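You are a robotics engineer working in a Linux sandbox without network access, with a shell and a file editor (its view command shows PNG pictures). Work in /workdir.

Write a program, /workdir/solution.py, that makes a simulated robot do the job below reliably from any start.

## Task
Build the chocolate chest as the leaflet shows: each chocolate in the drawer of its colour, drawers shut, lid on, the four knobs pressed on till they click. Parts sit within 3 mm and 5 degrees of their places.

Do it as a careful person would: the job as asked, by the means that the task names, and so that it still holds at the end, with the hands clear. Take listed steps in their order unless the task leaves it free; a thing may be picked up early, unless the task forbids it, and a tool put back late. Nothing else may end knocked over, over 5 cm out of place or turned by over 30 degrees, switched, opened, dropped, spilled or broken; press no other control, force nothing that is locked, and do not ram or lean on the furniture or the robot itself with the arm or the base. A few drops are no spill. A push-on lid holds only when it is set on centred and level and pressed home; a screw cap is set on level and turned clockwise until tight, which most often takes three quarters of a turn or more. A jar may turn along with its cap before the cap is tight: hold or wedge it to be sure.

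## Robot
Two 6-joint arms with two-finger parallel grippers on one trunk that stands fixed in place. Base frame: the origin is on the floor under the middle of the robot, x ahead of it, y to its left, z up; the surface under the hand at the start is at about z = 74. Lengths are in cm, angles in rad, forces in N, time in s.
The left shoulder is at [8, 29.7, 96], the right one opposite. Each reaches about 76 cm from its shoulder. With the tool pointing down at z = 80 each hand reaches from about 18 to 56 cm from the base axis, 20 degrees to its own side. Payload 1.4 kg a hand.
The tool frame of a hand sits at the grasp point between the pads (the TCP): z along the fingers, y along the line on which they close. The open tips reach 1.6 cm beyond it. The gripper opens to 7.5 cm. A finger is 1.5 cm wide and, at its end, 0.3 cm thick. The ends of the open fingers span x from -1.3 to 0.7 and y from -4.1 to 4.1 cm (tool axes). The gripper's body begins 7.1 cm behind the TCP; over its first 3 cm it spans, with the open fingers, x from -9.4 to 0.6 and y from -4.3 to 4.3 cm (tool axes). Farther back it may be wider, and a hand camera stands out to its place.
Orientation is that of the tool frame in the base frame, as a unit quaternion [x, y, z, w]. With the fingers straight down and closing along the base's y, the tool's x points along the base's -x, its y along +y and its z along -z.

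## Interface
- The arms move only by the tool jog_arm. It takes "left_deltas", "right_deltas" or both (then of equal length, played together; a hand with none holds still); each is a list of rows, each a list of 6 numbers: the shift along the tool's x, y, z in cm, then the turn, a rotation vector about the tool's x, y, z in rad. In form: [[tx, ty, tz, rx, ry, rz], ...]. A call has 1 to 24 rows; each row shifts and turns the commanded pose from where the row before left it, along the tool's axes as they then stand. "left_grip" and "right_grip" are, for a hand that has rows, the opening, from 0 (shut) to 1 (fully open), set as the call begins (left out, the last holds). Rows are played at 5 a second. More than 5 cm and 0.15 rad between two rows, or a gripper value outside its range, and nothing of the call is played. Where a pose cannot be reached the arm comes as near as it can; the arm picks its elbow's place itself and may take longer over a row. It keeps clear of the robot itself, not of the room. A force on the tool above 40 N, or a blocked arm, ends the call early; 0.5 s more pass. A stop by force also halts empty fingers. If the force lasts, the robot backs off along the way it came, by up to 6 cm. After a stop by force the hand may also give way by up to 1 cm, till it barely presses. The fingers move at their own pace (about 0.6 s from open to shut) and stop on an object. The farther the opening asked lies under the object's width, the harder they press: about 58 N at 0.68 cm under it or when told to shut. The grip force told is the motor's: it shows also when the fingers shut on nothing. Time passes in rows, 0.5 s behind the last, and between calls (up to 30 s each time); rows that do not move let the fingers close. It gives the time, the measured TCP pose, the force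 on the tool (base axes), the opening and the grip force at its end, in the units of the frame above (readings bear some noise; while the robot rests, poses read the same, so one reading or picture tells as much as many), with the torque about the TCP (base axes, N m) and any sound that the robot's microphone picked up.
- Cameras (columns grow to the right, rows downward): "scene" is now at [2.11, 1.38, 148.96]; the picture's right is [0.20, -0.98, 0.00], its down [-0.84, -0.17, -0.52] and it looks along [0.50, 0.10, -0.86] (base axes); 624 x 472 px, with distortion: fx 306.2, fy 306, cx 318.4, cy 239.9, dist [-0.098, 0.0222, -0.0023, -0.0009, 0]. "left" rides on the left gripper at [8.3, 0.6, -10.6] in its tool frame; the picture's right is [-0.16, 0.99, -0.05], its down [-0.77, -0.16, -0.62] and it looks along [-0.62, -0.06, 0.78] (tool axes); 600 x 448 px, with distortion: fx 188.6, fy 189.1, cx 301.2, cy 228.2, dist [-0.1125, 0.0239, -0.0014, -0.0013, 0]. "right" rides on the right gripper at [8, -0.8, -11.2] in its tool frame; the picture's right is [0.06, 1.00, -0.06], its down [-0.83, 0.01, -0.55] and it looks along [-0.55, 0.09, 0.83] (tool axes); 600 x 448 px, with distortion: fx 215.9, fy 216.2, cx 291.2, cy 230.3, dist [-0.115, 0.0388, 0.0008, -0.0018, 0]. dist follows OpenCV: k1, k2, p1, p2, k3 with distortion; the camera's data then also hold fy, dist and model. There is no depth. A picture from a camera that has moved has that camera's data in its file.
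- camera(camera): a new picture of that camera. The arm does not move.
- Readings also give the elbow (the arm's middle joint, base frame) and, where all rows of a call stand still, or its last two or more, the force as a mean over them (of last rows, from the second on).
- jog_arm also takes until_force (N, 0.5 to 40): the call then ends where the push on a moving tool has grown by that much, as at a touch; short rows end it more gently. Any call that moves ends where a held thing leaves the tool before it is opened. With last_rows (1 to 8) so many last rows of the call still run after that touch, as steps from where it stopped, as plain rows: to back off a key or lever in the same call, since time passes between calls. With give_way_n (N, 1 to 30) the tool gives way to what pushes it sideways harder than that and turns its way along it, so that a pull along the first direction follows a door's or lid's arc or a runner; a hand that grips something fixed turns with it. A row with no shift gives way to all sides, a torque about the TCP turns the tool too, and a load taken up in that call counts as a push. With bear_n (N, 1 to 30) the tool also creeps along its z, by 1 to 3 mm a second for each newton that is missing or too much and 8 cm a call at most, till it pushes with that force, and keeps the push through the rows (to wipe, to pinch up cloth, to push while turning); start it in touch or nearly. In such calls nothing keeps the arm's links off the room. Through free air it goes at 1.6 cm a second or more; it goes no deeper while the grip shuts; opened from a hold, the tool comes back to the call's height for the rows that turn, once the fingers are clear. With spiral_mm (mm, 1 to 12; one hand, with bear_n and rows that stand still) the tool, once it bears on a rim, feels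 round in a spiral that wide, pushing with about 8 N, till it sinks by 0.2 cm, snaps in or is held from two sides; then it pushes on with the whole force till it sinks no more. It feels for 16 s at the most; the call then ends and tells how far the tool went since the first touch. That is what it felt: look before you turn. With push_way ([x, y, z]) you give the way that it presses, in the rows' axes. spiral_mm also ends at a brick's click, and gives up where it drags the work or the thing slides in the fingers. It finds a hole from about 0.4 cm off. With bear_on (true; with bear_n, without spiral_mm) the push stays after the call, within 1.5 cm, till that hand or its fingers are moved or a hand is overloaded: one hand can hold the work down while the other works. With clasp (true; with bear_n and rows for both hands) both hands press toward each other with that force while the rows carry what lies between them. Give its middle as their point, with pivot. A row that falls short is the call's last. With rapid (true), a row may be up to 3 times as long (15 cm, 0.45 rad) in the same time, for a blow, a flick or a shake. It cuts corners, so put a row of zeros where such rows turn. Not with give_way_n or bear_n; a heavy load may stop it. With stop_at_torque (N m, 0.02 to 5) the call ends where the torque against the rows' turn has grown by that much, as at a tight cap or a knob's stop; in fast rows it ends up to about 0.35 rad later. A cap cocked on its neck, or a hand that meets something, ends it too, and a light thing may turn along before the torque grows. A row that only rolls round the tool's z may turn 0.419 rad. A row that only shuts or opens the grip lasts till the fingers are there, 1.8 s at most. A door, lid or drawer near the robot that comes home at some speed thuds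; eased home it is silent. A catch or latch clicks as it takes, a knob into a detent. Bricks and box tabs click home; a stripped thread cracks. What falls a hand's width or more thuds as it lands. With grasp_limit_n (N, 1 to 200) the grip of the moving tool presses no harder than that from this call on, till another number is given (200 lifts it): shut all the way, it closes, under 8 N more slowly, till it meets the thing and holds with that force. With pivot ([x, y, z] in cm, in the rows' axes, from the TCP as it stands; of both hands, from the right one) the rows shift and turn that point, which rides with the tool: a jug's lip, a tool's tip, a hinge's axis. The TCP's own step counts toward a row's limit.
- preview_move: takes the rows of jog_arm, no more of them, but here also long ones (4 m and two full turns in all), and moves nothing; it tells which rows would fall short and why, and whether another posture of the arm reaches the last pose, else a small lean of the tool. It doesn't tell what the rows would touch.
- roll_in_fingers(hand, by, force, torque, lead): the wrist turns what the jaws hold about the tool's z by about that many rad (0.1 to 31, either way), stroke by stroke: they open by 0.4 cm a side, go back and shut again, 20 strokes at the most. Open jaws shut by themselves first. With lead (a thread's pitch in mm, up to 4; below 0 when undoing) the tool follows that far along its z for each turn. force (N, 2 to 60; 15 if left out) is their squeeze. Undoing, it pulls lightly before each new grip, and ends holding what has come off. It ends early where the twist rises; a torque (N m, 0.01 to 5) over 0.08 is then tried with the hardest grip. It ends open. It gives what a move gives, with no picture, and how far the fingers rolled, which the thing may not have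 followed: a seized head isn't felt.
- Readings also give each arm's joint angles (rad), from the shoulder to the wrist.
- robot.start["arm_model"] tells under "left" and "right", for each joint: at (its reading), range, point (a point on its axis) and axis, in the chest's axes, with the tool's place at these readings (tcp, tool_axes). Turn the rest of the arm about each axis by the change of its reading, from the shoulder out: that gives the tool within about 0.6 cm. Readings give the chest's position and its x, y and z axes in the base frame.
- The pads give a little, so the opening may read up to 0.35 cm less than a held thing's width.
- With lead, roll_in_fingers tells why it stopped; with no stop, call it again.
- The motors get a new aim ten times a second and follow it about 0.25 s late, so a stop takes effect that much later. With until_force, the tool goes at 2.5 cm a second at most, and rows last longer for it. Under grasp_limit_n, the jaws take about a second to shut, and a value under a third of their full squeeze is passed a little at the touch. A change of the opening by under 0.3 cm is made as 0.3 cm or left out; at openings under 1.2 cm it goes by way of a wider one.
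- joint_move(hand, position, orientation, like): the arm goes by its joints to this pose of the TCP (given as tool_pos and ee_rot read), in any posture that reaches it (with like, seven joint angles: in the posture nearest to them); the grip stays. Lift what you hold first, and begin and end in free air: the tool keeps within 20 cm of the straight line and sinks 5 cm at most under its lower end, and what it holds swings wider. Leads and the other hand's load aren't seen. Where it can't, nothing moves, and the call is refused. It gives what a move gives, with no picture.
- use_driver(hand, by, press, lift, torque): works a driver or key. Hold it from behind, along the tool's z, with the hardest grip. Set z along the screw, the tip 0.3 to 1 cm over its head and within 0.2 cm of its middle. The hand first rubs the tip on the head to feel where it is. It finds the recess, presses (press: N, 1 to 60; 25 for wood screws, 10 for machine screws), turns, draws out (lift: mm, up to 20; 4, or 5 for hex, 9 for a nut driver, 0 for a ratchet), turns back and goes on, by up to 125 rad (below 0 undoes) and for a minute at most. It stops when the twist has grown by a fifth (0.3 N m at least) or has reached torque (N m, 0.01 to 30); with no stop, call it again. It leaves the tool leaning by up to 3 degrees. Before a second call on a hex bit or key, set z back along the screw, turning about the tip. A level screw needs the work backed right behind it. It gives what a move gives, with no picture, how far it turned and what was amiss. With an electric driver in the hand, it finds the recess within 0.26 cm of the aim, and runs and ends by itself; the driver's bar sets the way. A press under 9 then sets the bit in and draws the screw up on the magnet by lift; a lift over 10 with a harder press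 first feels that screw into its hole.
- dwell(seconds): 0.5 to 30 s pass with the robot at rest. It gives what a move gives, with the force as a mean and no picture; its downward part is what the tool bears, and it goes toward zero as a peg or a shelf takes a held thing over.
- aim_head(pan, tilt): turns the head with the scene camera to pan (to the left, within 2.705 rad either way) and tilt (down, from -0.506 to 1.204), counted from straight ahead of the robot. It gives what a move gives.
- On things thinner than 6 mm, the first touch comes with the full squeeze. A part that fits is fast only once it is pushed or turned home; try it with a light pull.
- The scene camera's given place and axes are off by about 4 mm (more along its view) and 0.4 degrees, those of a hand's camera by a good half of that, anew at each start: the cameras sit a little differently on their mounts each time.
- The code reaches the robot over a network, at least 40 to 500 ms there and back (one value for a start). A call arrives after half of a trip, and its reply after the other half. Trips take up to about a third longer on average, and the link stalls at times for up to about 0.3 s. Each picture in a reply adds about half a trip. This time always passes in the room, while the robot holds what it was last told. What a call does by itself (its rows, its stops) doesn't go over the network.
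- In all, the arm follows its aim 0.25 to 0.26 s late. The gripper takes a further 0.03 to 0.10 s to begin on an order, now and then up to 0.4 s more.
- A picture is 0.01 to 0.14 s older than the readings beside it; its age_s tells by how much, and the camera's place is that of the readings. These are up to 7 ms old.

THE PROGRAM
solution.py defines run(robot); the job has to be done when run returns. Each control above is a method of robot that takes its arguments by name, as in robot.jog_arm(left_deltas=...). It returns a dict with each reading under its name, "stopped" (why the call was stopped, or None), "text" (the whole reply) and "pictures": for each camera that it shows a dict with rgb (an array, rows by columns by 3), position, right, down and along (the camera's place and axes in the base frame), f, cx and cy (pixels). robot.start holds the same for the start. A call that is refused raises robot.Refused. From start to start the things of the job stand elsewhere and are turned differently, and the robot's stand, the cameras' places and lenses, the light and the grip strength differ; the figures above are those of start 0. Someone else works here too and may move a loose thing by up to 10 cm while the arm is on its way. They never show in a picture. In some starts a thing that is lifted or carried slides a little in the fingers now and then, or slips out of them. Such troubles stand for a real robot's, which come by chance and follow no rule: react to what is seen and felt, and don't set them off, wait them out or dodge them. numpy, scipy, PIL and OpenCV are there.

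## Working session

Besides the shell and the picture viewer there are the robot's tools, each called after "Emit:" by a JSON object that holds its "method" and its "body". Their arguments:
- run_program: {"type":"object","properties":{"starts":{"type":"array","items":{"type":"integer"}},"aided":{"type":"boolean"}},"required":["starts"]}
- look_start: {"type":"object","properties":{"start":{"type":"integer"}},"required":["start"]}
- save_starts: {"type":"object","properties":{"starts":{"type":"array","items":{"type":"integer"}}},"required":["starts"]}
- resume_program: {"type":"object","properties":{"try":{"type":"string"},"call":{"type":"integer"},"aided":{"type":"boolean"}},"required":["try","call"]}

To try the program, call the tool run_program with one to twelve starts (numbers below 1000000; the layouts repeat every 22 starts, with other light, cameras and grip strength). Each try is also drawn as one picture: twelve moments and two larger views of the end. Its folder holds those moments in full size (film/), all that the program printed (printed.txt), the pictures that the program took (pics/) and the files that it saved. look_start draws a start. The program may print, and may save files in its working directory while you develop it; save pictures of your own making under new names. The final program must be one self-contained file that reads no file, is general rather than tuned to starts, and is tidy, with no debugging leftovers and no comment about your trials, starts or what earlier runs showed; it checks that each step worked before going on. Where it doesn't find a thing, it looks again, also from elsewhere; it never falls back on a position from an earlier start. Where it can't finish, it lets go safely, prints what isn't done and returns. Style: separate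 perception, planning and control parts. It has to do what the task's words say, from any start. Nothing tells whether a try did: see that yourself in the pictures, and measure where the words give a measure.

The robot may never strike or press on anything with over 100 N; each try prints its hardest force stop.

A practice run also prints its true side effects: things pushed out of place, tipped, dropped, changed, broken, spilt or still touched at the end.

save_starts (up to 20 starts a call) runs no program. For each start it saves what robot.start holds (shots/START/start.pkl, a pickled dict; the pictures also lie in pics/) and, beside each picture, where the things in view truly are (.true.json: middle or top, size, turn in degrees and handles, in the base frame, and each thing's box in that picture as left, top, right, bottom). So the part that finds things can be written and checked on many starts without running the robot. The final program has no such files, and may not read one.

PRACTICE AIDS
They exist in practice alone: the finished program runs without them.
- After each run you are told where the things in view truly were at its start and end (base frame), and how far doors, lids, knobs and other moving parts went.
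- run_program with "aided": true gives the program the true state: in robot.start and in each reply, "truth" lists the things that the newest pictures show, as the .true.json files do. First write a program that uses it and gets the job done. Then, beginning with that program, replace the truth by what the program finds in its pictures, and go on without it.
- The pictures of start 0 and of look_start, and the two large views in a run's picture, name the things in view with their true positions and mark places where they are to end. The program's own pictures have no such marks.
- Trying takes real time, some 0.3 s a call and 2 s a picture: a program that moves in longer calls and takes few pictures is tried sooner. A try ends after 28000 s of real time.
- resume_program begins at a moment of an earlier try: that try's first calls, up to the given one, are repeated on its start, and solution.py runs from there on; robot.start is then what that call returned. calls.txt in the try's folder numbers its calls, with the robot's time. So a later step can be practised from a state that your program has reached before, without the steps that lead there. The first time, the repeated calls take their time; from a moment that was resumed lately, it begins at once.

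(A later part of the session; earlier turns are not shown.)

```bash
cd /workdir && cat src/d_picture.py src/e_belief.py src/f_tracker.py
```

```text
# =============================================================================
# Perception 1: pictures, colours and edges
# =============================================================================

BORDER = 30
NEAR = 1.0
TABLE_HEIGHT = 74.0
TABLE_TINT = np.array([-0.2, -0.15])
WORK_AREA = np.mgrid[28:60:1.5, -20:42:1.5].reshape(2, -1).T


def camera_pose(shot):
    u, _, v = np.linalg.svd(np.c_[shot["right"], shot["down"], shot["along"]])
    return pose(shot["position"], u @ v)


class Lens:
    """A camera's pictures as an ideal pinhole would take them."""

    def __init__(self, shot):
        height, width = shot["rgb"].shape[:2]
        self.f = shot["f"]
        self.centre = np.array([shot["cx"], shot["cy"]]) + BORDER
        self.size = (width + 2 * BORDER, height + 2 * BORDER)
        real = np.array([[self.f, 0, shot["cx"]], [0, shot.get("fy", self.f), shot["cy"]], [0, 0, 1]])
        ideal = np.array([[self.f, 0, self.centre[0]], [0, self.f, self.centre[1]], [0, 0, 1]])
        self.maps = cv2.initUndistortRectifyMap(real, np.array(shot.get("dist", [0.0] * 5)), None,
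                                                ideal, self.size, cv2.CV_32FC1)
        self.valid = ((self.maps[0] > 3) & (self.maps[0] < width - 4)
                      & (self.maps[1] > 3) & (self.maps[1] < height - 4))
        self.gain = np.ones(3, np.float32)
        self.balance(shot)

    def balance(self, shot):
        """Take out the colour cast, by the green of the table."""
        spots = np.c_[WORK_AREA, np.full(len(WORK_AREA), TABLE_HEIGHT)]
        points = apply(inv(camera_pose(shot)), spots)
        flat = cv2.blur(cv2.remap(np.asarray(shot["rgb"], "f4"), *self.maps, cv2.INTER_LINEAR), (5, 5))
        pixels = lookup(flat, self.project(points[self.sees(points)])) + 1
        pixels = pixels[(pixels[:, 1] > 50) & (pixels[:, 1] < 245)]
        if len(pixels) < 30:
            return
        tint = np.log(pixels[:, ::2] / pixels[:, 1:2])
        alike = norm(tint[:, None] - tint, axis=2) < 0.06
        common = alike.sum(axis=1) > 0.4 * alike.sum(axis=1).max()
        green = tint[common][tint[common].sum(axis=1).argmin()]
        for _ in range(4):
            green = np.median(tint[norm(tint - green, axis=1) < 0.1], axis=0)
        red, blue = np.exp(TABLE_TINT - green)
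        self.gain = np.array([red, 1, blue], np.float32)

    def develop(self, rgb):
        flat = cv2.remap(np.asarray(rgb, np.float32), *self.maps, cv2.INTER_LINEAR,
                         borderMode=cv2.BORDER_REPLICATE)
        glare = ramp(flat.min(axis=2, keepdims=True), 225, 250)
        return (flat + np.maximum(flat - 235, 0) * 1.5) * (self.gain + (1 - self.gain) * glare)

    def project(self, points):
        return points[..., :2] / np.maximum(points[..., 2:], 1e-3) * self.f + self.centre

    def rays(self, pixels):
        flat = (np.asarray(pixels, float) - self.centre) / self.f
        return np.concatenate([flat, np.ones_like(flat[..., :1])], axis=-1)

    def sees(self, points):
        return (points[..., 2] > NEAR) & lookup(self.valid, self.project(points))


def lookup(image, pixels):
    column = np.clip(pixels[..., 0] + 0.5, 0, image.shape[1] - 1).astype(int)
    row = np.clip(pixels[..., 1] + 0.5, 0, image.shape[0] - 1).astype(int)
    return image[row, column]


def sample(image, pixels):
    return cv2.remap(image, pixels.astype(np.float32), None, cv2.INTER_LINEAR,
                     borderMode=cv2.BORDER_REPLICATE)


def ramp(x, zero, one):
    return np.clip((x - zero) / (one - zero), 0, 1)


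# Hue and its half-width in degrees, then where the saturation fades in and out.
PALETTE = {
    "table": (133, 24, 0.08, 0.135, 0.24, 0.31),
    "white": (0, 400, -1.0, 0.0, 0.13, 0.22),
    "pink": (335, 26, 0.11, 0.19, 0.45, 0.53),
    "gold": (45, 18, 0.30, 0.44, 2.0, 3.0),
    "red": (356, 14, 0.42, 0.52, 2.0, 3.0),
    "green": (133, 22, 0.23, 0.31, 2.0, 3.0),
    "blue": (206, 18, 0.22, 0.33, 2.0, 3.0),
    "purple": (268, 22, 0.14, 0.24, 2.0, 3.0),
    "wood": (42, 25, 0.10, 0.17, 0.38, 0.48),
    "black": (0, 400, -1.0, 0.0, 0.32, 0.5),
    "brown": (10, 400, -1.0, 0.0, 2.0, 3.0),
    "unknown": (0, 400, -1.0, 0.0, 2.0, 3.0),
}
PALETTE_ROWS = np.array([PALETTE[name] for name in COLOURS], np.float32)


def to_hsv(rgb):
    return cv2.cvtColor(np.asarray(rgb, np.float32), cv2.COLOR_RGB2HSV)


def likeness(hsv, colour):
    """How well pixels fit a colour (an index, or an array of them), from 0 to 1."""
    hue, width, s0, s1, s2, s3 = np.moveaxis(PALETTE_ROWS[colour], -1, 0)
    h, s, v = np.moveaxis(hsv, -1, 0)
    off = 180 - abs(abs(h - hue) - 180)
    s = s * (1 + (colour == COLOUR["white"]) * 0.55 * ramp(abs(h - 133), 80, 20))
    fit = ramp(off, width + 12, width) * ramp(s, s0, s1) * ramp(s, s3, s2)
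    dark = (colour == COLOUR["black"]) | (colour == COLOUR["brown"])
    floor = np.where(colour == COLOUR["white"], np.float32(35), np.float32(8))
    return (fit * np.where(dark, ramp(v, 110, 75), ramp(v, floor, floor * 1.6))).astype("f4")


class Stage:
    """Bodies in a camera's frame. `placed` lists (shape, pose, scale); `mat` is the table top."""

    def __init__(self, lens, placed, mat):
        self.lens, self.placed = lens, placed
        self.up, self.level = mat[:3, 2], mat[:3, 2] @ mat[:3, 3]
        self.planes = np.vstack([moved_planes(s.planes, T, k) for s, T, k in placed]).astype("f4")
        self.colours = np.concatenate([s.colours for s, _, _ in placed] + [[COLOUR["table"]]])
        counts = [len(s.solids) for s, _, _ in placed]
        self.first = np.cumsum([0] + counts)
        self.body = np.append(np.repeat(np.arange(len(placed)), counts), -1)
        corners = np.vstack([apply(T, s.boxes * k) for s, T, k in placed])
        pixels = lens.project(corners)
        self.low, self.high = pixels.min(axis=1) - 1, pixels.max(axis=1) + 1
        self.low[corners[..., 2].max(axis=1) < NEAR] = 1e9

    def cast(self, pixels, skip=None):
        """Depth, solid (-1 for none) and surface normal of what each pixel shows."""
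        u, v = pixels[:, :1], pixels[:, 1:]
        ray, piece = np.nonzero((u > self.low[:, 0]) & (u < self.high[:, 0])
                                & (v > self.low[:, 1]) & (v < self.high[:, 1]))
        planes = self.planes[piece]
        slope = np.einsum("npk,nk->np", planes[..., :3], self.lens.rays(pixels).astype("f4")[ray])
        slope[abs(slope) < 1e-7] = 1e-7
        reach = -planes[..., 3] / slope
        entries = np.where(slope < 0, reach, -1e9)
        face = entries.argmax(axis=1)
        entry = entries[np.arange(len(face)), face]
        hit = (entry < np.where(slope > 0, reach, 1e9).min(axis=1)) & (entry > 0)
        if skip is not None:
            hit &= piece != skip[ray]
        order = np.nonzero(hit)[0][np.argsort(-entry[hit])]
        depth, shown = np.full(len(pixels), 1e3), np.full(len(pixels), -1)
        normal = np.tile(self.up, (len(pixels), 1))
        depth[ray[order]], shown[ray[order]] = entry[order], piece[order]
        normal[ray[order]] = planes[order, face[order], :3]
        return depth, shown, normal

    def above_mat(self, points):
        return points + np.outer(np.maximum(self.level - points @ self.up, 0), self.up)

    def edge_points(self, index, spacing):
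        """Points on a body's edges and round outlines, with their normals in the picture."""
        shape, T, scale = self.placed[index]
        keep = shape.traced[shape.owner]
        points = self.above_mat(apply(T, shape.points[keep] * scale))
        run = (self.lens.project(points + 0.35 * shape.tangents[keep] @ T[:3, :3].T)
               - self.lens.project(points))
        owner = shape.owner[keep]
        for k in np.nonzero(shape.is_round & shape.traced)[0]:
            corners = self.above_mat(apply(T, shape.solids[k].corners * scale))
            if corners[:, 2].min() < NEAR:
                continue
            rim = corners[cv2.convexHull(self.lens.project(corners).astype("f4"),
                                         returnPoints=False)[:, 0]]
            ahead = np.roll(rim, -1, axis=0)
            for share in (0.25, 0.75):
                points = np.vstack([points, rim + share * (ahead - rim)])
                run = np.vstack([run, (self.lens.project(ahead) - self.lens.project(rim)) / 2])
                owner = np.append(owner, np.full(len(rim), k))
        seen = self.lens.sees(points)
        travelled = np.cumsum(np.minimum(norm(run, axis=1), spacing) * seen) / spacing
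        keep = np.diff(np.floor(travelled + 0.5), prepend=0) > 0
        run = unit(run[keep])
        return points[keep], np.c_[run[:, 1], -run[:, 0]], owner[keep]

    def outline(self, index, spacing=3.0):
        """The visible edge points of a body, with what is to be seen on either side."""
        shape = self.placed[index][0]
        points, normals, owner = self.edge_points(index, spacing)
        pixels, own = self.lens.project(points), owner + self.first[index]
        is_round = shape.is_round[owner]
        steps = np.array([-3.5, -1.7, -0.25, 0.25, 1.7, 3.5])
        probes = pixels + steps[:, None, None] * normals
        depth, shown, facing = (a.reshape(6, len(points), *a.shape[1:]) for a in self.cast(
            probes.reshape(-1, 2), np.tile(np.where(is_round, own, -1), 6)))
        visible = self.cast(pixels, np.where(is_round, own, -1))[0] > points[:, 2] - 0.04
        shown[:3, is_round] = own[is_round]
        colours = self.colours[shown]
        same = colours[2] == colours[3]
        brighter = (facing[3] - facing[2]) @ self.up * (colours[2] != COLOUR["black"])
        foreign = (colours == COLOUR["black"]) & (self.body[shown] != index)
        hidden = (foreign | (colours == COLOUR["unknown"])).any(axis=0)
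        keep = (visible & ~hidden & (shown[2:4] == own).any(axis=0)
                & (~same | (abs(brighter) > 0.5) & ~is_round))
        keep &= same | (colours[1] != colours[4]) | (abs(brighter) > 0.5)
        return SimpleNamespace(points=points[keep], pixels=pixels[keep], normals=normals[keep],
                               before=colours[1][keep], after=colours[4][keep], owner=owner[keep],
                               polarity=(np.sign(brighter) * same)[keep])


def match_edges(image, outline, reach):
    """For each outline point: how far along its normal the edge lies, and how sure that is."""
    count = len(outline.pixels)
    steps = np.arange(-2 * reach - 4, 2 * reach + 5) / 2
    line = outline.pixels[:, None] + steps[:, None] * outline.normals[:, None]
    along = (outline.normals[:, ::-1] * [1.2, -1.2])[:, None]
    profile = (sample(image, line - along) + sample(image, line) + sample(image, line + along)) / 3
    change = profile[:, 4:-2] - profile[:, 2:-4]
    strength = norm(change, axis=2)
    left, middle, right = strength[:, :-2], strength[:, 1:-1], strength[:, 2:]
    hsv = to_hsv(profile)
    before = likeness(hsv, outline.before[:, None])
    after = likeness(hsv, outline.after[:, None])
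    fades = np.where(outline.before[:, None] == COLOUR["table"], 0, before[:, :-8] - before[:, 8:])
    grows = np.where(outline.after[:, None] == COLOUR["table"], 0, after[:, 8:] - after[:, :-8])
    fit = np.where((outline.before == outline.after)[:, None],
                   np.maximum(before[:, :-8], after[:, 8:]), np.maximum(fades, grows))
    agrees = change[:, 1:-1].sum(axis=2) * outline.polarity[:, None] >= 0
    contrast = middle / (hsv[:, 4:-4, 2] + 30)
    quality = (ramp(fit, 0.05, 0.6) * ramp(contrast, 0.02, 0.10) * agrees
               * (middle >= left) * (middle > right))
    offsets = steps[4:-4]
    best = (quality * np.sqrt(middle) * np.exp(-(offsets / reach) ** 2)).argmax(axis=1)
    pick = np.arange(count), best
    bend = np.minimum(left[pick] - 2 * middle[pick] + right[pick], -1e-6)
    return offsets[best] + np.clip((left[pick] - right[pick]) / bend, -1, 1) / 4, quality[pick]


def pixel_jacobian(lens, points, origin):
    """How pixels move with a twist in the camera's frame, and with growth about `origin`."""
    x, y, z = points.T
    zero = np.zeros_like(z)
    shift = lens.f * np.stack([np.c_[1 / z, zero, -x / z ** 2], np.c_[zero, 1 / z, -y / z ** 2]], 1)
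    turn = np.cross(points[:, None], shift)
    return np.concatenate([shift, turn, shift @ (points - origin)[:, :, None]], axis=2)


# =============================================================================
# Perception 2: one Kalman filter over the parts' poses and the robot's own errors
# =============================================================================

ON_TABLE = np.array([1, 1, 0, 0, 0, 0.2])
ANY_WAY = np.array([1, 1, 1, 0.2, 0.2, 0.2])
ON_PADS = np.array([1, 0.05, 1, 0.01, 0.25, 0.01])
JOINT_PLAY = 0.0034
JOINT_DRIFT = np.array([1.5, 1.2, 1.2, 2.0, 2.0, 2.5]) / 1000


class Part:
    """A thing on the table (parent None), in a hand (parent is its name) or on another part."""

    def __init__(self, kind, flavour=None):
        self.kind, self.flavour = kind, flavour
        self.name = f"{flavour} {kind}" if flavour else kind
        self.shape = shape_of(kind, flavour)
        self.colour = COLOUR[flavour or MAIN_COLOUR.get(kind, "wood")]
        self.is_round = kind in ("chocolate", "knob")
        self.parent, self.local = None, np.eye(4)
        self.located, self.facing = False, 0.0

    def root(self):
        return self.parent.root() if isinstance(self.parent, Part) else self


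def nudged(T, d):
    """T shifted and turned about its own origin, along the axes that it is given in."""
    return pose(T[:3, 3] + d[:3], rot_exp(d[3:]) @ T[:3, :3])


class Belief:
    def __init__(self, start):
        self.mean, self.cov, self.slots = np.zeros(0), np.zeros((0, 0)), {}
        self.parts, self.arms, self.mounts = [], {}, {}
        self.declare("scale", [0.05], [0.98])
        self.declare("table", [0.8], [TABLE_HEIGHT])
        self.declare("scene", [0.35, 0.35, 0.5, 0.006, 0.006, 0.006])
        for hand in HANDS:
            self.declare((hand, "offset"), [0.015] * 3 + [0.05] * 3)
            self.declare((hand, "play"), [0.001] * 6, [-JOINT_PLAY] + [-0.0007] * 5)
            self.declare((hand, "sag"), [0.0015] * 3 + [0.003] * 3)
            self.declare((hand, "drift"), JOINT_DRIFT)
            self.declare((hand, "base"), [1.2] * 3 + [0.006, 0.012, 0], [0, 0, 0, 0, -0.01, 0])
            self.declare((hand, "mount"), [0.18] * 3 + [0.004] * 3)
        self.read(start)
        for hand in HANDS:
            told = forward(hand, self.arms[hand].q)
            self.mounts[hand] = inv(told) @ camera_pose(start["pictures"][hand])
            T, J = self.frame(hand)
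            self.update((adjoint(pose(-T[:3, 3])) @ J)[:3], np.eye(3) / 0.7 ** 2,
                        (told[:3, 3] - T[:3, 3]) / 0.7 ** 2)

    def declare(self, name, sigma, mean=None):
        size, extra = len(self.mean), len(sigma)
        self.slots[name] = slice(size, size + extra)
        self.mean = np.append(self.mean, np.zeros(extra) if mean is None else mean)
        self.cov = np.pad(self.cov, (0, extra))
< truncated lines 307-384 >
...or a part, and how it moves with the state."""
        if thing is None:
            return pose(Z * self.table), self.columns("table", np.eye(6)[:, 2:3])
        if isinstance(thing, Part):
            carrier, J = self.frame(thing.parent)
            T = carrier @ thing.local
            return T, J + self.columns(thing, adjoint(pose(T[:3, 3], carrier[:3, :3])))
        arm = self.arms[thing]
        terms = self.joint_terms(thing, arm.q, arm.play)
        T, points, axes = chain(thing, arm.q + sum(self[thing, n] * k for n, k in terms.items()))
        screws = np.vstack([np.cross(points, axes).T, axes.T])
        J = sum(self.columns((thing, name), screws * k) for name, k in terms.items())
        return (self.base_error(thing) @ T,
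                J + self.columns((thing, "base"), adjoint(pose(ARM_BASE[thing]))))

    def pose(self, thing):
        return self.frame(thing)[0]

    def camera(self, name, told=None):
        if name == "scene":
            T = told @ twist(self["scene"])
            return T, self.columns("scene", adjoint(T))
        tool, J = self.frame(name)
        T = tool @ self.mounts[name] @ twist(self[name, "mount"])
        return T, J + self.columns((name, "mount"), adjoint(T))

    def robot_bodies(self, hand, q=None, gap=None):
        """Gripper, camera and links as (shape, pose, scale), as they are or at motor angles q."""
        arm = self.arms[hand]
        tool = self.pose(hand) if q is None else self.tool_at(hand, q)
        links = link_poses(hand, (arm.q if q is None else q) + self[hand, "offset"])
        return [(gripper_shape(round(max(arm.gap if gap is None else gap, 0) * 50) / 50), tool, 1),
                (CAMERA_SHAPE, tool @ self.mounts[hand], 1)] + [
                    (shape, self.base_error(hand) @ T, 1) for shape, T in links]

    # The parts

    def add_part(self, kind, flavour=None):
        part = Part(kind, flavour)
        self.parts.append(part)
        self.declare(part, np.zeros(6))
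        return part

    def located(self):
        return [part for part in self.parts if part.located and part.root().located]

    def family(self, part):
        """The part and all that it carries."""
        return [part] + [kin for child in self.parts if child.parent is part and child.located
                         for kin in self.family(child)]

    def put(self, part, parent, local, sigma):
        part.parent, part.local, part.located = parent, local, True
        self.loosen(part, sigma, keep=0)

    def attach(self, part, parent):
        """Let the part ride on another parent from now on, without moving it."""
        (T, J), (carrier, carrier_J) = self.frame(part), self.frame(parent)
        change = np.eye(len(self.mean))
        change[self.slots[part]] = adjoint(inv(pose(T[:3, 3], carrier[:3, :3]))) @ (J - carrier_J)
        self.cov = change @ self.cov @ change.T
        part.parent, part.local = parent, inv(carrier) @ T


# =============================================================================
# Perception 3: fitting the models to a picture
# =============================================================================

TELLING = np.array([0.3, 0.5, 1, 1, 1, 1, 1, 1, 0, 0.6, 0, 0], np.float32)
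FACING_SURE = 1.0
HALF_TURN = pose(R=rot_z(math.pi))


class View:
    """One picture, taken while the robot stood as the belief has it."""

    def __init__(self, belief, name, lens, shot):
        self.belief, self.name, self.lens = belief, name, lens
        self.told, self.image = camera_pose(shot), lens.develop(shot["rgb"])
        self.hsv = to_hsv(cv2.GaussianBlur(self.image, (0, 0), 0.7))
        self.cache, self.fits = {}, {}

    def camera(self):
        return self.belief.camera(self.name, self.told)

    def colour_map(self, colour, level=0):
        """Likeness to a colour, halved in size `level` times."""
        if (colour, level) not in self.cache:
            self.cache[colour, level] = (cv2.pyrDown(self.colour_map(colour, level - 1)) if level
                                         else likeness(self.hsv, colour))
        return self.cache[colour, level]

    def bodies(self):
        """All that may show, as {thing: (shape, pose in the camera's frame, scale)}."""
        belief, back = self.belief, inv(self.camera()[0])
        placed = {part: (part.shape, back @ belief.pose(part), belief.scale)
                  for part in belief.located()}
        for hand in HANDS:
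            for i, (shape, T, _) in enumerate(belief.robot_bodies(hand)):
                if i == 0 or hand != self.name:
                    placed[(hand, i) if i else hand] = (shape, back @ T, 1)
        return placed

    def stage(self, placed):
        return Stage(self.lens, placed, inv(self.camera()[0]) @ pose(Z * (self.belief.table + MAT)))

    def confirms(self, part):
        return part in self.fits and self.fits[part].good

    def denies(self, part):
        return part in self.fits and not self.fits[part].good and self.fits[part].shown > 0.35


def may_hide(body, other_body):
    (a, near), (b, far) = ((apply(T, s.middle * k), s.radius * k) for s, T, k in (body, other_body))
    cones = sum(math.asin(r / norm(c)) if r < norm(c) else math.pi for c, r in ((a, near), (b, far)))
    return math.acos(np.clip(unit(a) @ unit(b), -1, 1)) < cones + 0.1


class Fit:
    """Fits one body to a view. `spread` is the covariance of its twist and growth."""

    def __init__(self, view, body, others, spread):
        self.view, self.body, self.spread = view, body, spread
        self.others = [b for b in others if may_hide(body, b)]
        self.mat = inv(view.camera()[0]) @ pose(Z * (view.belief.table + MAT))
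        self.change = np.zeros(7)
        self.good, self.support, self.fill, self.shown = False, 0.0, 0.0, 0.0
        if not self.trace():
            return
        doubt = self.doubt()
        if doubt > 2.0:
            self.lock_on(doubt)
            if not self.trace():
                return
        if doubt > 1.0:
            self.snap(5)
            self.snap(4)
            if not self.trace():
                return
        self.snap(3)
        self.snap(2)
        self.judge()

    def placed(self):
        shape, T, scale = self.body
        return shape, twist(self.change[:6]) @ T, scale * (1 + self.change[6])

    def trace(self):
        shape, T, _ = self.placed()
        lens = self.view.lens
        self.zoom = lens.f / max(norm(apply(T, shape.middle)), 8.0)
        self.stage = Stage(lens, [self.placed()] + self.others, self.mat)
        self.outline = self.stage.outline(0, np.clip(self.zoom * shape.radius / 20, 1.2, 5.0))
        self.traced_at = self.change.copy()
        self.motion = pixel_jacobian(lens, self.outline.points, T[:3, 3])
        self.across = np.einsum("ni,nik->nk", self.outline.normals, self.motion)
        return len(self.across) >= 8

    def doubt(self):
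        return math.sqrt(np.mean(np.sum(self.across @ self.spread * self.across, axis=1)))

    def lock_on(self, doubt):
        """A random search, from blurred to sharp, for the pose that puts the colours right."""
        pick = slice(None, None, len(self.across) // 90 + 1)
        o, rng = self.outline, np.random.default_rng(0)
        top = int(np.clip(math.log2(min(doubt, self.zoom * self.body[0].radius / 2)), 1, 4))
        spread, prior = self.spread * 2, np.linalg.pinv(self.spread, hermitian=True)
        for level in np.round(np.linspace(top, 0, 6)).astype(int):
            values, vectors = np.linalg.eigh(spread)
            trials = self.change + rng.normal(size=(300, 7)) * np.sqrt(abs(values)) @ vectors.T
            pixels = (o.pixels[pick] + np.einsum("nik,mk->mni", self.motion[pick], trials))
            pixels, score = pixels / 2 ** level, 0
            for colour in np.unique([o.before[pick], o.after[pick]]):
                sign = (o.after[pick] == colour) * 1.0 - (o.before[pick] == colour)
                if TELLING[colour] and sign.any():
                    step, at = (o.normals[pick] * sign[:, None])[sign != 0] * 1.2, pixels[:, sign != 0]
                    chart = self.view.colour_map(colour, level)
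                    score = score + TELLING[colour] * (sample(chart, at + step)
                                                       - 0.8 * sample(chart, at - step)).sum(axis=1)
            score = score / pixels.shape[1] - 0.002 * np.sum(trials @ prior * trials, axis=1)
            best = trials[np.argsort(-score)[:24]]
            self.change, spread = best[:10].mean(axis=0), np.cov(best.T) + 0.08 * spread

    def snap(self, reach):
        """Pull the outline onto the nearest fitting edges."""
        moved = SimpleNamespace(**vars(self.outline))
        moved.pixels = moved.pixels + self.motion @ (self.change - self.traced_at)
        offsets, quality = match_edges(self.view.image, moved, reach)
        J, aim = self.across, offsets + self.across @ self.change
        weight = min(1.0, 1.5 / math.sqrt(len(J))) / (0.4 ** 2 + (0.02 * self.zoom) ** 2)
        for width in (reach * 0.7, reach * 0.5, reach * 0.4, reach * 0.4):
            w = weight * quality / (1 + ((aim - J @ self.change) / width) ** 2) ** 2
            self.information, self.pull = J.T * w @ J, J.T * w @ aim
            self.change = self.spread @ np.linalg.solve(
                np.eye(7) + self.information @ self.spread, self.pull)
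        self.matched = (quality > 0.25) & (abs(aim - J @ self.change) < 0.8 + 0.02 * self.zoom)

    def judge(self):
        """Share of the edges found, share of the surface in the right colour, share unhidden."""
        stage, count = self.stage, len(self.body[0].solids)
        low = np.maximum(stage.low[:count].min(axis=0), -200)
        high = np.minimum(stage.high[:count].max(axis=0), np.add(stage.lens.size, 200))
        pixels = low + (high - low) * (np.mgrid[:18, :18].reshape(2, -1).T + 0.5) / 18
        shown = stage.cast(pixels)[1]
        own = (stage.body[shown] == 0) & lookup(stage.lens.valid, pixels)
        alone = Stage(stage.lens, stage.placed[:1], self.mat).cast(pixels)[1] >= 0
        colours = stage.colours[shown[own]]
        fit = likeness(lookup(self.view.hsv, pixels[own]), colours)
        self.fill = (fit * TELLING[colours]).sum() / max(TELLING[colours].sum(), 1e-6)
        self.fill = min(1.0, self.fill + 0.15 * self.body[0].is_round.all())
        self.shown = own.sum() / max(alone.sum(), 1)
        sure = np.where(self.outline.polarity == 0, 1.0, 0.3)
        self.support = (self.matched * sure).sum() / sure.sum()
        self.good = self.support > 0.45 and self.fill > 0.5 and self.support + self.fill > 1.2

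    def surprise(self, spread):
        """How badly the fit goes with a tighter spread (a chi-square)."""
        free = self.change
        bound = spread @ np.linalg.solve(np.eye(7) + self.information @ spread, self.pull)
        return (bound @ (self.pull - self.information @ bound)
                + (free - bound) @ (2 * self.pull - self.information @ (free + bound)))


def relative(view, thing):
    """How a thing's twist in the camera's frame, and its growth, depend on the state."""
    belief, (camera, camera_J) = view.belief, view.camera()
    growth = belief.columns("scale", [[isinstance(thing, Part) / belief.scale]])
    return np.vstack([adjoint(inv(camera)) @ (belief.frame(thing)[1] - camera_J), growth])


def freedom(part):
    if part.parent in HANDS:
        return ON_PADS + np.array([0, 0.1, 0, 0.1, 0, 0.1]) * (part.kind == "lid")
    return ON_TABLE if part.parent is None else ANY_WAY


def check_facing(view, drawer):
    """Weigh which end of a drawer shows the gold peg, and turn the model round if need be."""
    placed = view.bodies()
    _, T, scale = placed[drawer]
    lens, stage = view.lens, view.stage(list(placed.values()))
    for sign, end in ((1, T), (-1, T @ HALF_TURN)):
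        peg = apply(end, (PEG[:3, 3] - Y * 0.3) * scale)
        face = apply(end, (PEG[:3, 3] + [(x, -0.02, z) for x in (-1.5, 1.5) for z in (-0.5, 0, 0.5)])
                     * scale)
        points = np.vstack([peg, face])
        size = 0.4 * lens.f / peg[2]
        if (-unit(peg) @ -end[:3, 1] < 0.25 or size < 2.2 or not lens.sees(points).all()
                or (stage.cast(lens.project(points))[0] < points[:, 2] - 0.8).any()):
            continue
        spots = lens.project(peg) + np.mgrid[-3:4, -3:4].T * size / 5
        plain = np.median(sample(view.image, lens.project(face)[None])[0], axis=0)
        basis = np.c_[plain, unit(np.array([1.0, 0.8, 0.35])) * norm(plain)]
        gold = np.linalg.lstsq(basis, sample(view.image, spots).reshape(-1, 3).T, rcond=None)[0][1]
        drawer.facing += sign * np.clip((gold.max() - 0.28) / 0.15, -1, 1) * min(size / 3, 2)
    if drawer.facing < 0:
        drawer.local, drawer.facing = drawer.local @ HALF_TURN, -drawer.facing


def track_part(view, part, slack):
    """Fit a part that may have shifted by about `slack`, and update the belief."""
    belief, J, placed = view.belief, relative(view, part), view.bodies()
    kin_seen = any(view.confirms(kin) for kin in belief.family(part.root()))
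    movers = {part} if kin_seen else {part, part.root()}
    spread = J @ belief.cov @ J.T
    loose = np.hstack([J[:, belief.slots[m]] * freedom(m) * slack for m in movers])
    fit = Fit(view, placed.pop(part), list(placed.values()), spread * 1.5 + loose @ loose.T)
    if fit.good:
        if fit.surprise(spread) > 16:
            for mover in movers:
                belief.loosen(mover, freedom(mover) * max(slack, 0.2))
        belief.update(J, fit.information, fit.pull)
        if part.kind == "drawer" and part.facing < 3 * FACING_SURE:
            check_facing(view, part)
    view.fits[part] = fit
    return fit.good


def track_fingers(view):
    """The hand's own fingers tell how its camera sits on the bracket."""
    belief, J, placed = view.belief, relative(view, view.name), view.bodies()
    fit = Fit(view, placed.pop(view.name), list(placed.values()), J @ belief.cov @ J.T)
    if fit.good:
        belief.update(J, fit.information * 0.3, fit.pull * 0.3)
    view.fits[view.name] = fit


def track(view, focus=(), most=7):
    """Update the belief by the parts in focus and the other parts that show best."""
    belief, placed = view.belief, view.bodies()
    sizes = {}
    for part in belief.located():
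        shape, T, scale = placed[part]
        points = apply(T, shape.skin[::len(shape.skin) // 40 + 1] * scale)
        share = view.lens.sees(points).mean()
        edge_on = part.kind == "divider" and part.parent == view.name
        if shape.traced.any() and not edge_on and share > (0.1 if part in focus else 0.5):
            sizes[part] = share * shape.radius / norm(points.mean(axis=0))
    for rank, part in enumerate(sorted(sizes, key=sizes.get, reverse=True)):
        if part in focus:
            track_part(view, part, 0.08) or track_part(view, part, 0.7)
        elif rank < most:
            track_part(view, part, 0.04)
```

```bash
cd /workdir && sed -n 58,142p src/e_belief.py; cat src/g_search.py
```

```text
        size, extra = len(self.mean), len(sigma)
        self.slots[name] = slice(size, size + extra)
        self.mean = np.append(self.mean, np.zeros(extra) if mean is None else mean)
        self.cov = np.pad(self.cov, (0, extra))
        self.loosen(name, sigma)

    def __getitem__(self, name):
        return self.mean[self.slots[name]]

    @property
    def scale(self):
        return self["scale"][0]

    @property
    def table(self):
        return self["table"][0]

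    def scaled(self, T):
        return pose(T[:3, 3] * self.scale, T[:3, :3])

    def loosen(self, name, sigma, keep=1.0):
        slot = self.slots[name]
        self.cov[slot] *= keep
        self.cov[:, slot] *= keep
        self.cov[slot, slot] += np.diag(np.square(sigma))

    def update(self, J, information, pull):
        """Take in a measurement of J @ change, given as information matrix and vector."""
        cross = self.cov @ J.T
        gain = cross @ np.linalg.inv(np.eye(len(J)) + information @ J @ cross)
        self.mean += gain @ pull
        self.cov -= gain @ information @ cross.T
        self.cov = (self.cov + self.cov.T) / 2
        for part in self.parts:
            part.local = nudged(part.local, self[part])
            self[part][:] = 0

    # The robot

    def read(self, reply):
        for hand in HANDS:
            q = read_joints(hand, reply)
            last = self.arms.get(hand, SimpleNamespace(q=q, play=np.zeros(6)))
            self.arms[hand] = SimpleNamespace(
                q=q, gap=reply[hand + "_finger_gap"],
                play=np.clip(last.play + (q - last.q) / JOINT_PLAY, -1, 1))
            travel = abs(q - last.q).max()
            keep = math.exp(-travel / 0.2 - 0.08 * (travel > 0.002))
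            self[hand, "drift"][:] *= keep
            self.loosen((hand, "drift"), JOINT_DRIFT * math.sqrt(1 - keep ** 2), keep)

    @staticmethod
    def joint_terms(hand, q, play):
        load = gravity_torques(hand, q)
        sag = np.concatenate([load[:3] - [0, 7, 6], np.tanh(load[3:] / 0.1)])
        return {"offset": 1, "drift": 1, "play": play, "sag": sag}

    def joint_error(self, hand, q, play=0):
        return sum(self[hand, name] * k for name, k in self.joint_terms(hand, q, play).items())

    def base_error(self, hand):
        return nudged(pose(ARM_BASE[hand]), self[hand, "base"]) @ pose(-ARM_BASE[hand])

    def tool_at(self, hand, q):
        """Where the tool truly is when the motors stand at q, leaving out the small errors."""
        return self.base_error(hand) @ forward(hand, q + self[hand, "offset"])

    def motors_for(self, hand, T, margin=0.0):
        """The reverse of tool_at; None if the pose is out of reach."""
        q = inverse(hand, inv(self.base_error(hand)) @ T, -0.2)
        if q is None:
            return None
        q = q - self[hand, "offset"]
        return q if joint_room(q) > margin else None

    def columns(self, name, block):
        J = np.zeros((len(block), len(self.mean)))
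        J[:, self.slots[name]] = block
        return J

    def frame(self, thing):
        """The pose of the table, a hand or a part, and how it moves with the state."""
        if thing is None:
            return pose(Z * self.table), self.columns("table", np.eye(6)[:, 2:3])
        if isinstance(thing, Part):


# =============================================================================
# Perception 4: finding parts anywhere on the table, and reading the leaflet
# =============================================================================

TIPPED = {"drawer": [rot_y(QUARTER), rot_y(-QUARTER), rot_x(-QUARTER), rot_y(math.pi)],
          "shelf": [rot_x(QUARTER), rot_x(math.pi)],
          "divider": [rot_y(QUARTER)],
          "chocolate": [rot_x(QUARTER)],
          "knob": [rot_x(QUARTER - 0.14)]}


def resting(part, R, scale, height=0.0):
    """The pose over the table's origin in which the part, turned by R, just touches it."""
    turned_skin = part.shape.skin @ R.T * scale
    middle = R @ part.shape.middle * scale
    return pose((-middle[0], -middle[1], height - turned_skin[:, 2].min()), R)


def on_level(view, pixels, height):
    """Where the pixels' rays meet the level `height` above the table."""
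    camera = view.camera()[0]
    rays = view.lens.rays(pixels) @ camera[:3, :3].T
    drop = view.belief.table + height - camera[2, 3]
    return camera[:3, 3] + rays * drop / np.minimum(rays[..., 2:], -1e-3)


def table_outline(view):
    """The corners of the green table top, as far as the view shows it."""
    green = view.colour_map(COLOUR["table"], 1) * view.lens.valid[::2, ::2] > 0.6
    green = cv2.morphologyEx(green.astype("u1"), cv2.MORPH_OPEN, np.ones((3, 3), "u1"))
    brightness = view.hsv[::2, ::2, 2]
    green &= brightness > 0.55 * (brightness * green).sum() / (green.sum() + 1)
    _, labels, stats, _ = cv2.connectedComponentsWithStats(green)
    areas = stats[1:, cv2.CC_STAT_AREA]
    large = np.isin(labels, 1 + np.nonzero(areas > areas.sum() / 20)[0])
    spots = on_level(view, np.argwhere(large)[:, ::-1] * 2, 0)[:, :2]
    spots = np.vstack([spots[norm(spots - WORK_AREA.mean(axis=0), axis=1) < 70], WORK_AREA])
    return cv2.convexHull(spots.astype("f4"))


def inside(outline, point):
    return cv2.pointPolygonTest(outline, (float(point[0]), float(point[1])), True)


def blobs(view, colour, placed, join=0):
    """Middles and areas of the patches of a colour that no known body accounts for."""
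    known = np.zeros(view.image.shape[:2], "u1")
    for shape, T, scale in placed:
        for piece in shape.solids:
            if piece.colour == colour or piece.colour >= COLOUR["wood"]:
                corners = apply(T, piece.corners * scale)
                if (corners[:, 2] > NEAR).sum() > 2:
                    pixels = view.lens.project(corners[corners[:, 2] > NEAR])
                    cv2.fillConvexPoly(known, cv2.convexHull(pixels.round().astype("i4")), 1)
    mask = (view.colour_map(colour) > 0.5) & view.lens.valid
    mask = (mask & (cv2.dilate(known, np.ones((3, 3), "u1")) == 0)).astype("u1")
    mask = cv2.morphologyEx(mask, cv2.MORPH_CLOSE if join > 0 else cv2.MORPH_OPEN,
                            np.ones((abs(join) + 1,) * 2, "u1"))
    _, _, stats, middles = cv2.connectedComponentsWithStats(mask)
    return middles[1:], stats[1:, cv2.CC_STAT_AREA]


def match_shapes(view, pieces, colour, others, poses, middle):
    """Slide the outline of `pieces` at each pose over the picture; gives overlaps and poses."""
    lens, back, scale = view.lens, inv(view.camera()[0]), view.belief.scale
    centre, depth = lens.project(apply(back, middle)), apply(back, middle)[2]
    corners = np.vstack([apply(back @ T, pieces[0][0].boxes.reshape(-1, 3) * scale) for T in poses])
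    if corners[:, 2].min() < NEAR:
        return []
    step = max(abs(lens.project(corners) - centre).max() / 13, 0.4)
    level = int(np.clip(math.log2(step) + 0.3, 0, 4))
    window, patch = (centre + np.mgrid[-n:n + 1, -n:n + 1].T * step for n in (27, 17))
    near = [b for b in others if may_hide((pieces[0][0], back @ poses[0], 2 * scale), b)]
    stage = view.stage(near or others[:1])
    distance, shown = (a.reshape(55, 55) for a in stage.cast(window.reshape(-1, 2))[:2])
    open_view = ((distance > depth) & lookup(lens.valid, window)).astype("f4")
    bare = open_view * (shown < 0)
    mat = bare * sample(view.colour_map(COLOUR["table"], level), window / 2 ** level)
    charts, found = {}, []

    def overlap(chart, mask):
        return cv2.matchTemplate(chart, mask.astype("f4"), cv2.TM_CCORR)

    for T in poses:
        model = view.stage([(shape, back @ T @ local, scale) for shape, local in pieces])
        colours = model.colours[model.cast(patch.reshape(-1, 2))[1]].reshape(35, 35)
        weights = np.where(colours == COLOUR["table"], 0, TELLING[colours])
        hits = 0
        for c in {colour, *np.unique(colours[weights > 0])}:
            if c not in charts:
                charts[c] = (sample(view.colour_map(c, level), window / 2 ** level) * open_view
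                             * (stage.colours[shown] != c))
            hits = hits + overlap(charts[c], weights * (colours == c))
        body = (colours != COLOUR["table"]).astype("u1")
        rim = (cv2.dilate(body, np.ones((9, 9), "u1")) - body) * TELLING[colour]
        score = hits / (overlap(0.3 + 0.7 * open_view, weights) + overlap(charts[colour], rim) + 1)
        score *= overlap(mat, rim) >= 0.25 * overlap(bare, rim) - 4
        _, best, _, place = cv2.minMaxLoc(score)
        spot = on_level(view, centre + (np.array(place) - 10) * step, middle[2] - view.belief.table)
        found.append((best, shifted(T, spot - middle)))
    return found


def find(view, part, table, turns=(np.eye(3),), height=0.0, least=0.45):
    """Search a view for a part that rests on the table in one of the given ways."""
    belief, scale = view.belief, view.belief.scale
    pieces = [(kin.shape, inv(belief.pose(part)) @ belief.pose(kin)) for kin in belief.family(part)]
    if height:
        pieces.append((shape_of("stand"), pose(-Z * height)))
    part.located = False
    others, back = list(view.bodies().values()), inv(view.camera()[0])
    join = {"carcass": 6, "lid": 6, "shelf": -3}.get(part.kind, 0)
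    size = np.prod((part.shape.high - part.shape.low).clip(1.5) * scale) ** (1 / 3)
    matches = []
    for pixel, area in zip(*blobs(view, part.colour, others, join)):
        for R in turns:
            rise = apply(resting(part, R, scale, height), part.shape.middle * scale)[2]
            middle = on_level(view, pixel, rise)
            share = area / (size * view.lens.f / apply(back, middle)[2]) ** 2
            if area < 6 or not 0.1 < share < 6 or inside(table, middle) < -1:
                continue
            yaws = [0] if part.is_round and abs(R[2, 2]) > 0.99 else np.arange(24) * math.pi / 12
            if part.kind in ("lid", "shelf", "divider", "drawer") and abs(R[2, 2]) > 0.99:
                yaws = yaws[:12]
            poses = [shifted(resting(part, rot_z(yaw) @ R, scale, height), middle - Z * rise)
                     for yaw in yaws]
            matches += match_shapes(view, pieces, part.colour, others, poses, middle)
    best, most = None, 0
    for overlap, T in sorted(matches, key=lambda match: -match[0])[:6]:
        if overlap < least:
            break
        loose = np.vstack([adjoint(back @ pose(T[:3, 3])) * [0.6, 0.6, 0.3, 0.01, 0.01, 0.12],
                           np.zeros(6)])
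        spread = loose @ loose.T + np.diag([0] * 6 + [belief.cov[0, 0]])
        fit = Fit(view, (part.shape, back @ T, scale),
                  others + [(shape, back @ T @ local, scale) for shape, local in pieces[1:]], spread)
        if fit.good and overlap + fit.support + fit.fill > most:
            best, most = inv(back) @ fit.placed()[1], overlap + fit.support + fit.fill
            foot = on_level(view, view.lens.project(apply(back, best[:3, 3])), T[2, 3] - belief.table)
            best = pose(foot - Z * belief.table, rot_z(yaw_of(best @ inv(T))) @ T[:3, :3])
    if best is not None:
        lean = np.array([0, 0, 0.06, 0.04, 0.04, 0]) * (height > 0)
        belief.put(part, None, best, np.array([1, 1, 0, 0, 0, 0.1]) + lean)
        part.facing = 0.0
        track_part(view, part, 0.0)
    return part.located


# Where each bay's colour is printed, in cm to the right and up: the drawer in its panel, in that
# panel's list of parts, and its chocolate in the next panel's list.
LEAFLET_MARKS = ([(0, 0), (6.2, 5.4), (16.6, 5.4)], [(2.2, -1.0), (3.4, 5.4), (13.8, 5.4)],
                 [(-10.7, -7.6), (-4.1, -3.7), (6.3, -3.8)], [(-8.5, -8.5), (-6.9, -3.7), (3.5, -3.8)])


def read_leaflet(view):
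    """How well each order of the colours over the bays fits the leaflet, from 0 to 1."""
    back, density = inv(view.camera()[0]), 2.5
    across, up = np.meshgrid(np.arange(-42, 42, 1 / density), np.arange(0, 45, 1 / density))
    points = np.dstack([across, up, 0 * up])
    votes = dict.fromkeys(itertools.permutations(FLAVOURS), 0.0)
    for distance, yaw in itertools.product((70, 77, 84, 91), np.linspace(-0.4, 0.4, 9)):
        sheet = pose((distance, 15, view.belief.table), rot_z(yaw) @ rot_y(0.4) @ np.c_[-Y, Z, -X])
        flat = sample(view.image, view.lens.project(apply(back @ sheet, points)))
        hsv = to_hsv(flat / cv2.medianBlur(flat.clip(1, 255).astype("u1"), 25) * 160)
        bays = [{} for _ in BAYS]
        for flavour in FLAVOURS:
            chart = cv2.dilate(cv2.blur(likeness(hsv, COLOUR[flavour]), (3, 3)), None) + 0.05
            for bay, marks in zip(bays, LEAFLET_MARKS):
                bay[flavour] = np.prod([np.roll(chart, (-round(y * density), -round(x * density)),
                                                (0, 1)) for x, y in marks], axis=0)
        for a, b, c, d in votes:
            upper_row = cv2.dilate(bays[2][c] * bays[3][d], None, iterations=3)
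            fit = float((bays[0][a] * bays[1][b] * upper_row).max()) ** (1 / 12)
            votes[a, b, c, d] = max(votes[a, b, c, d], fit)
    return votes
```

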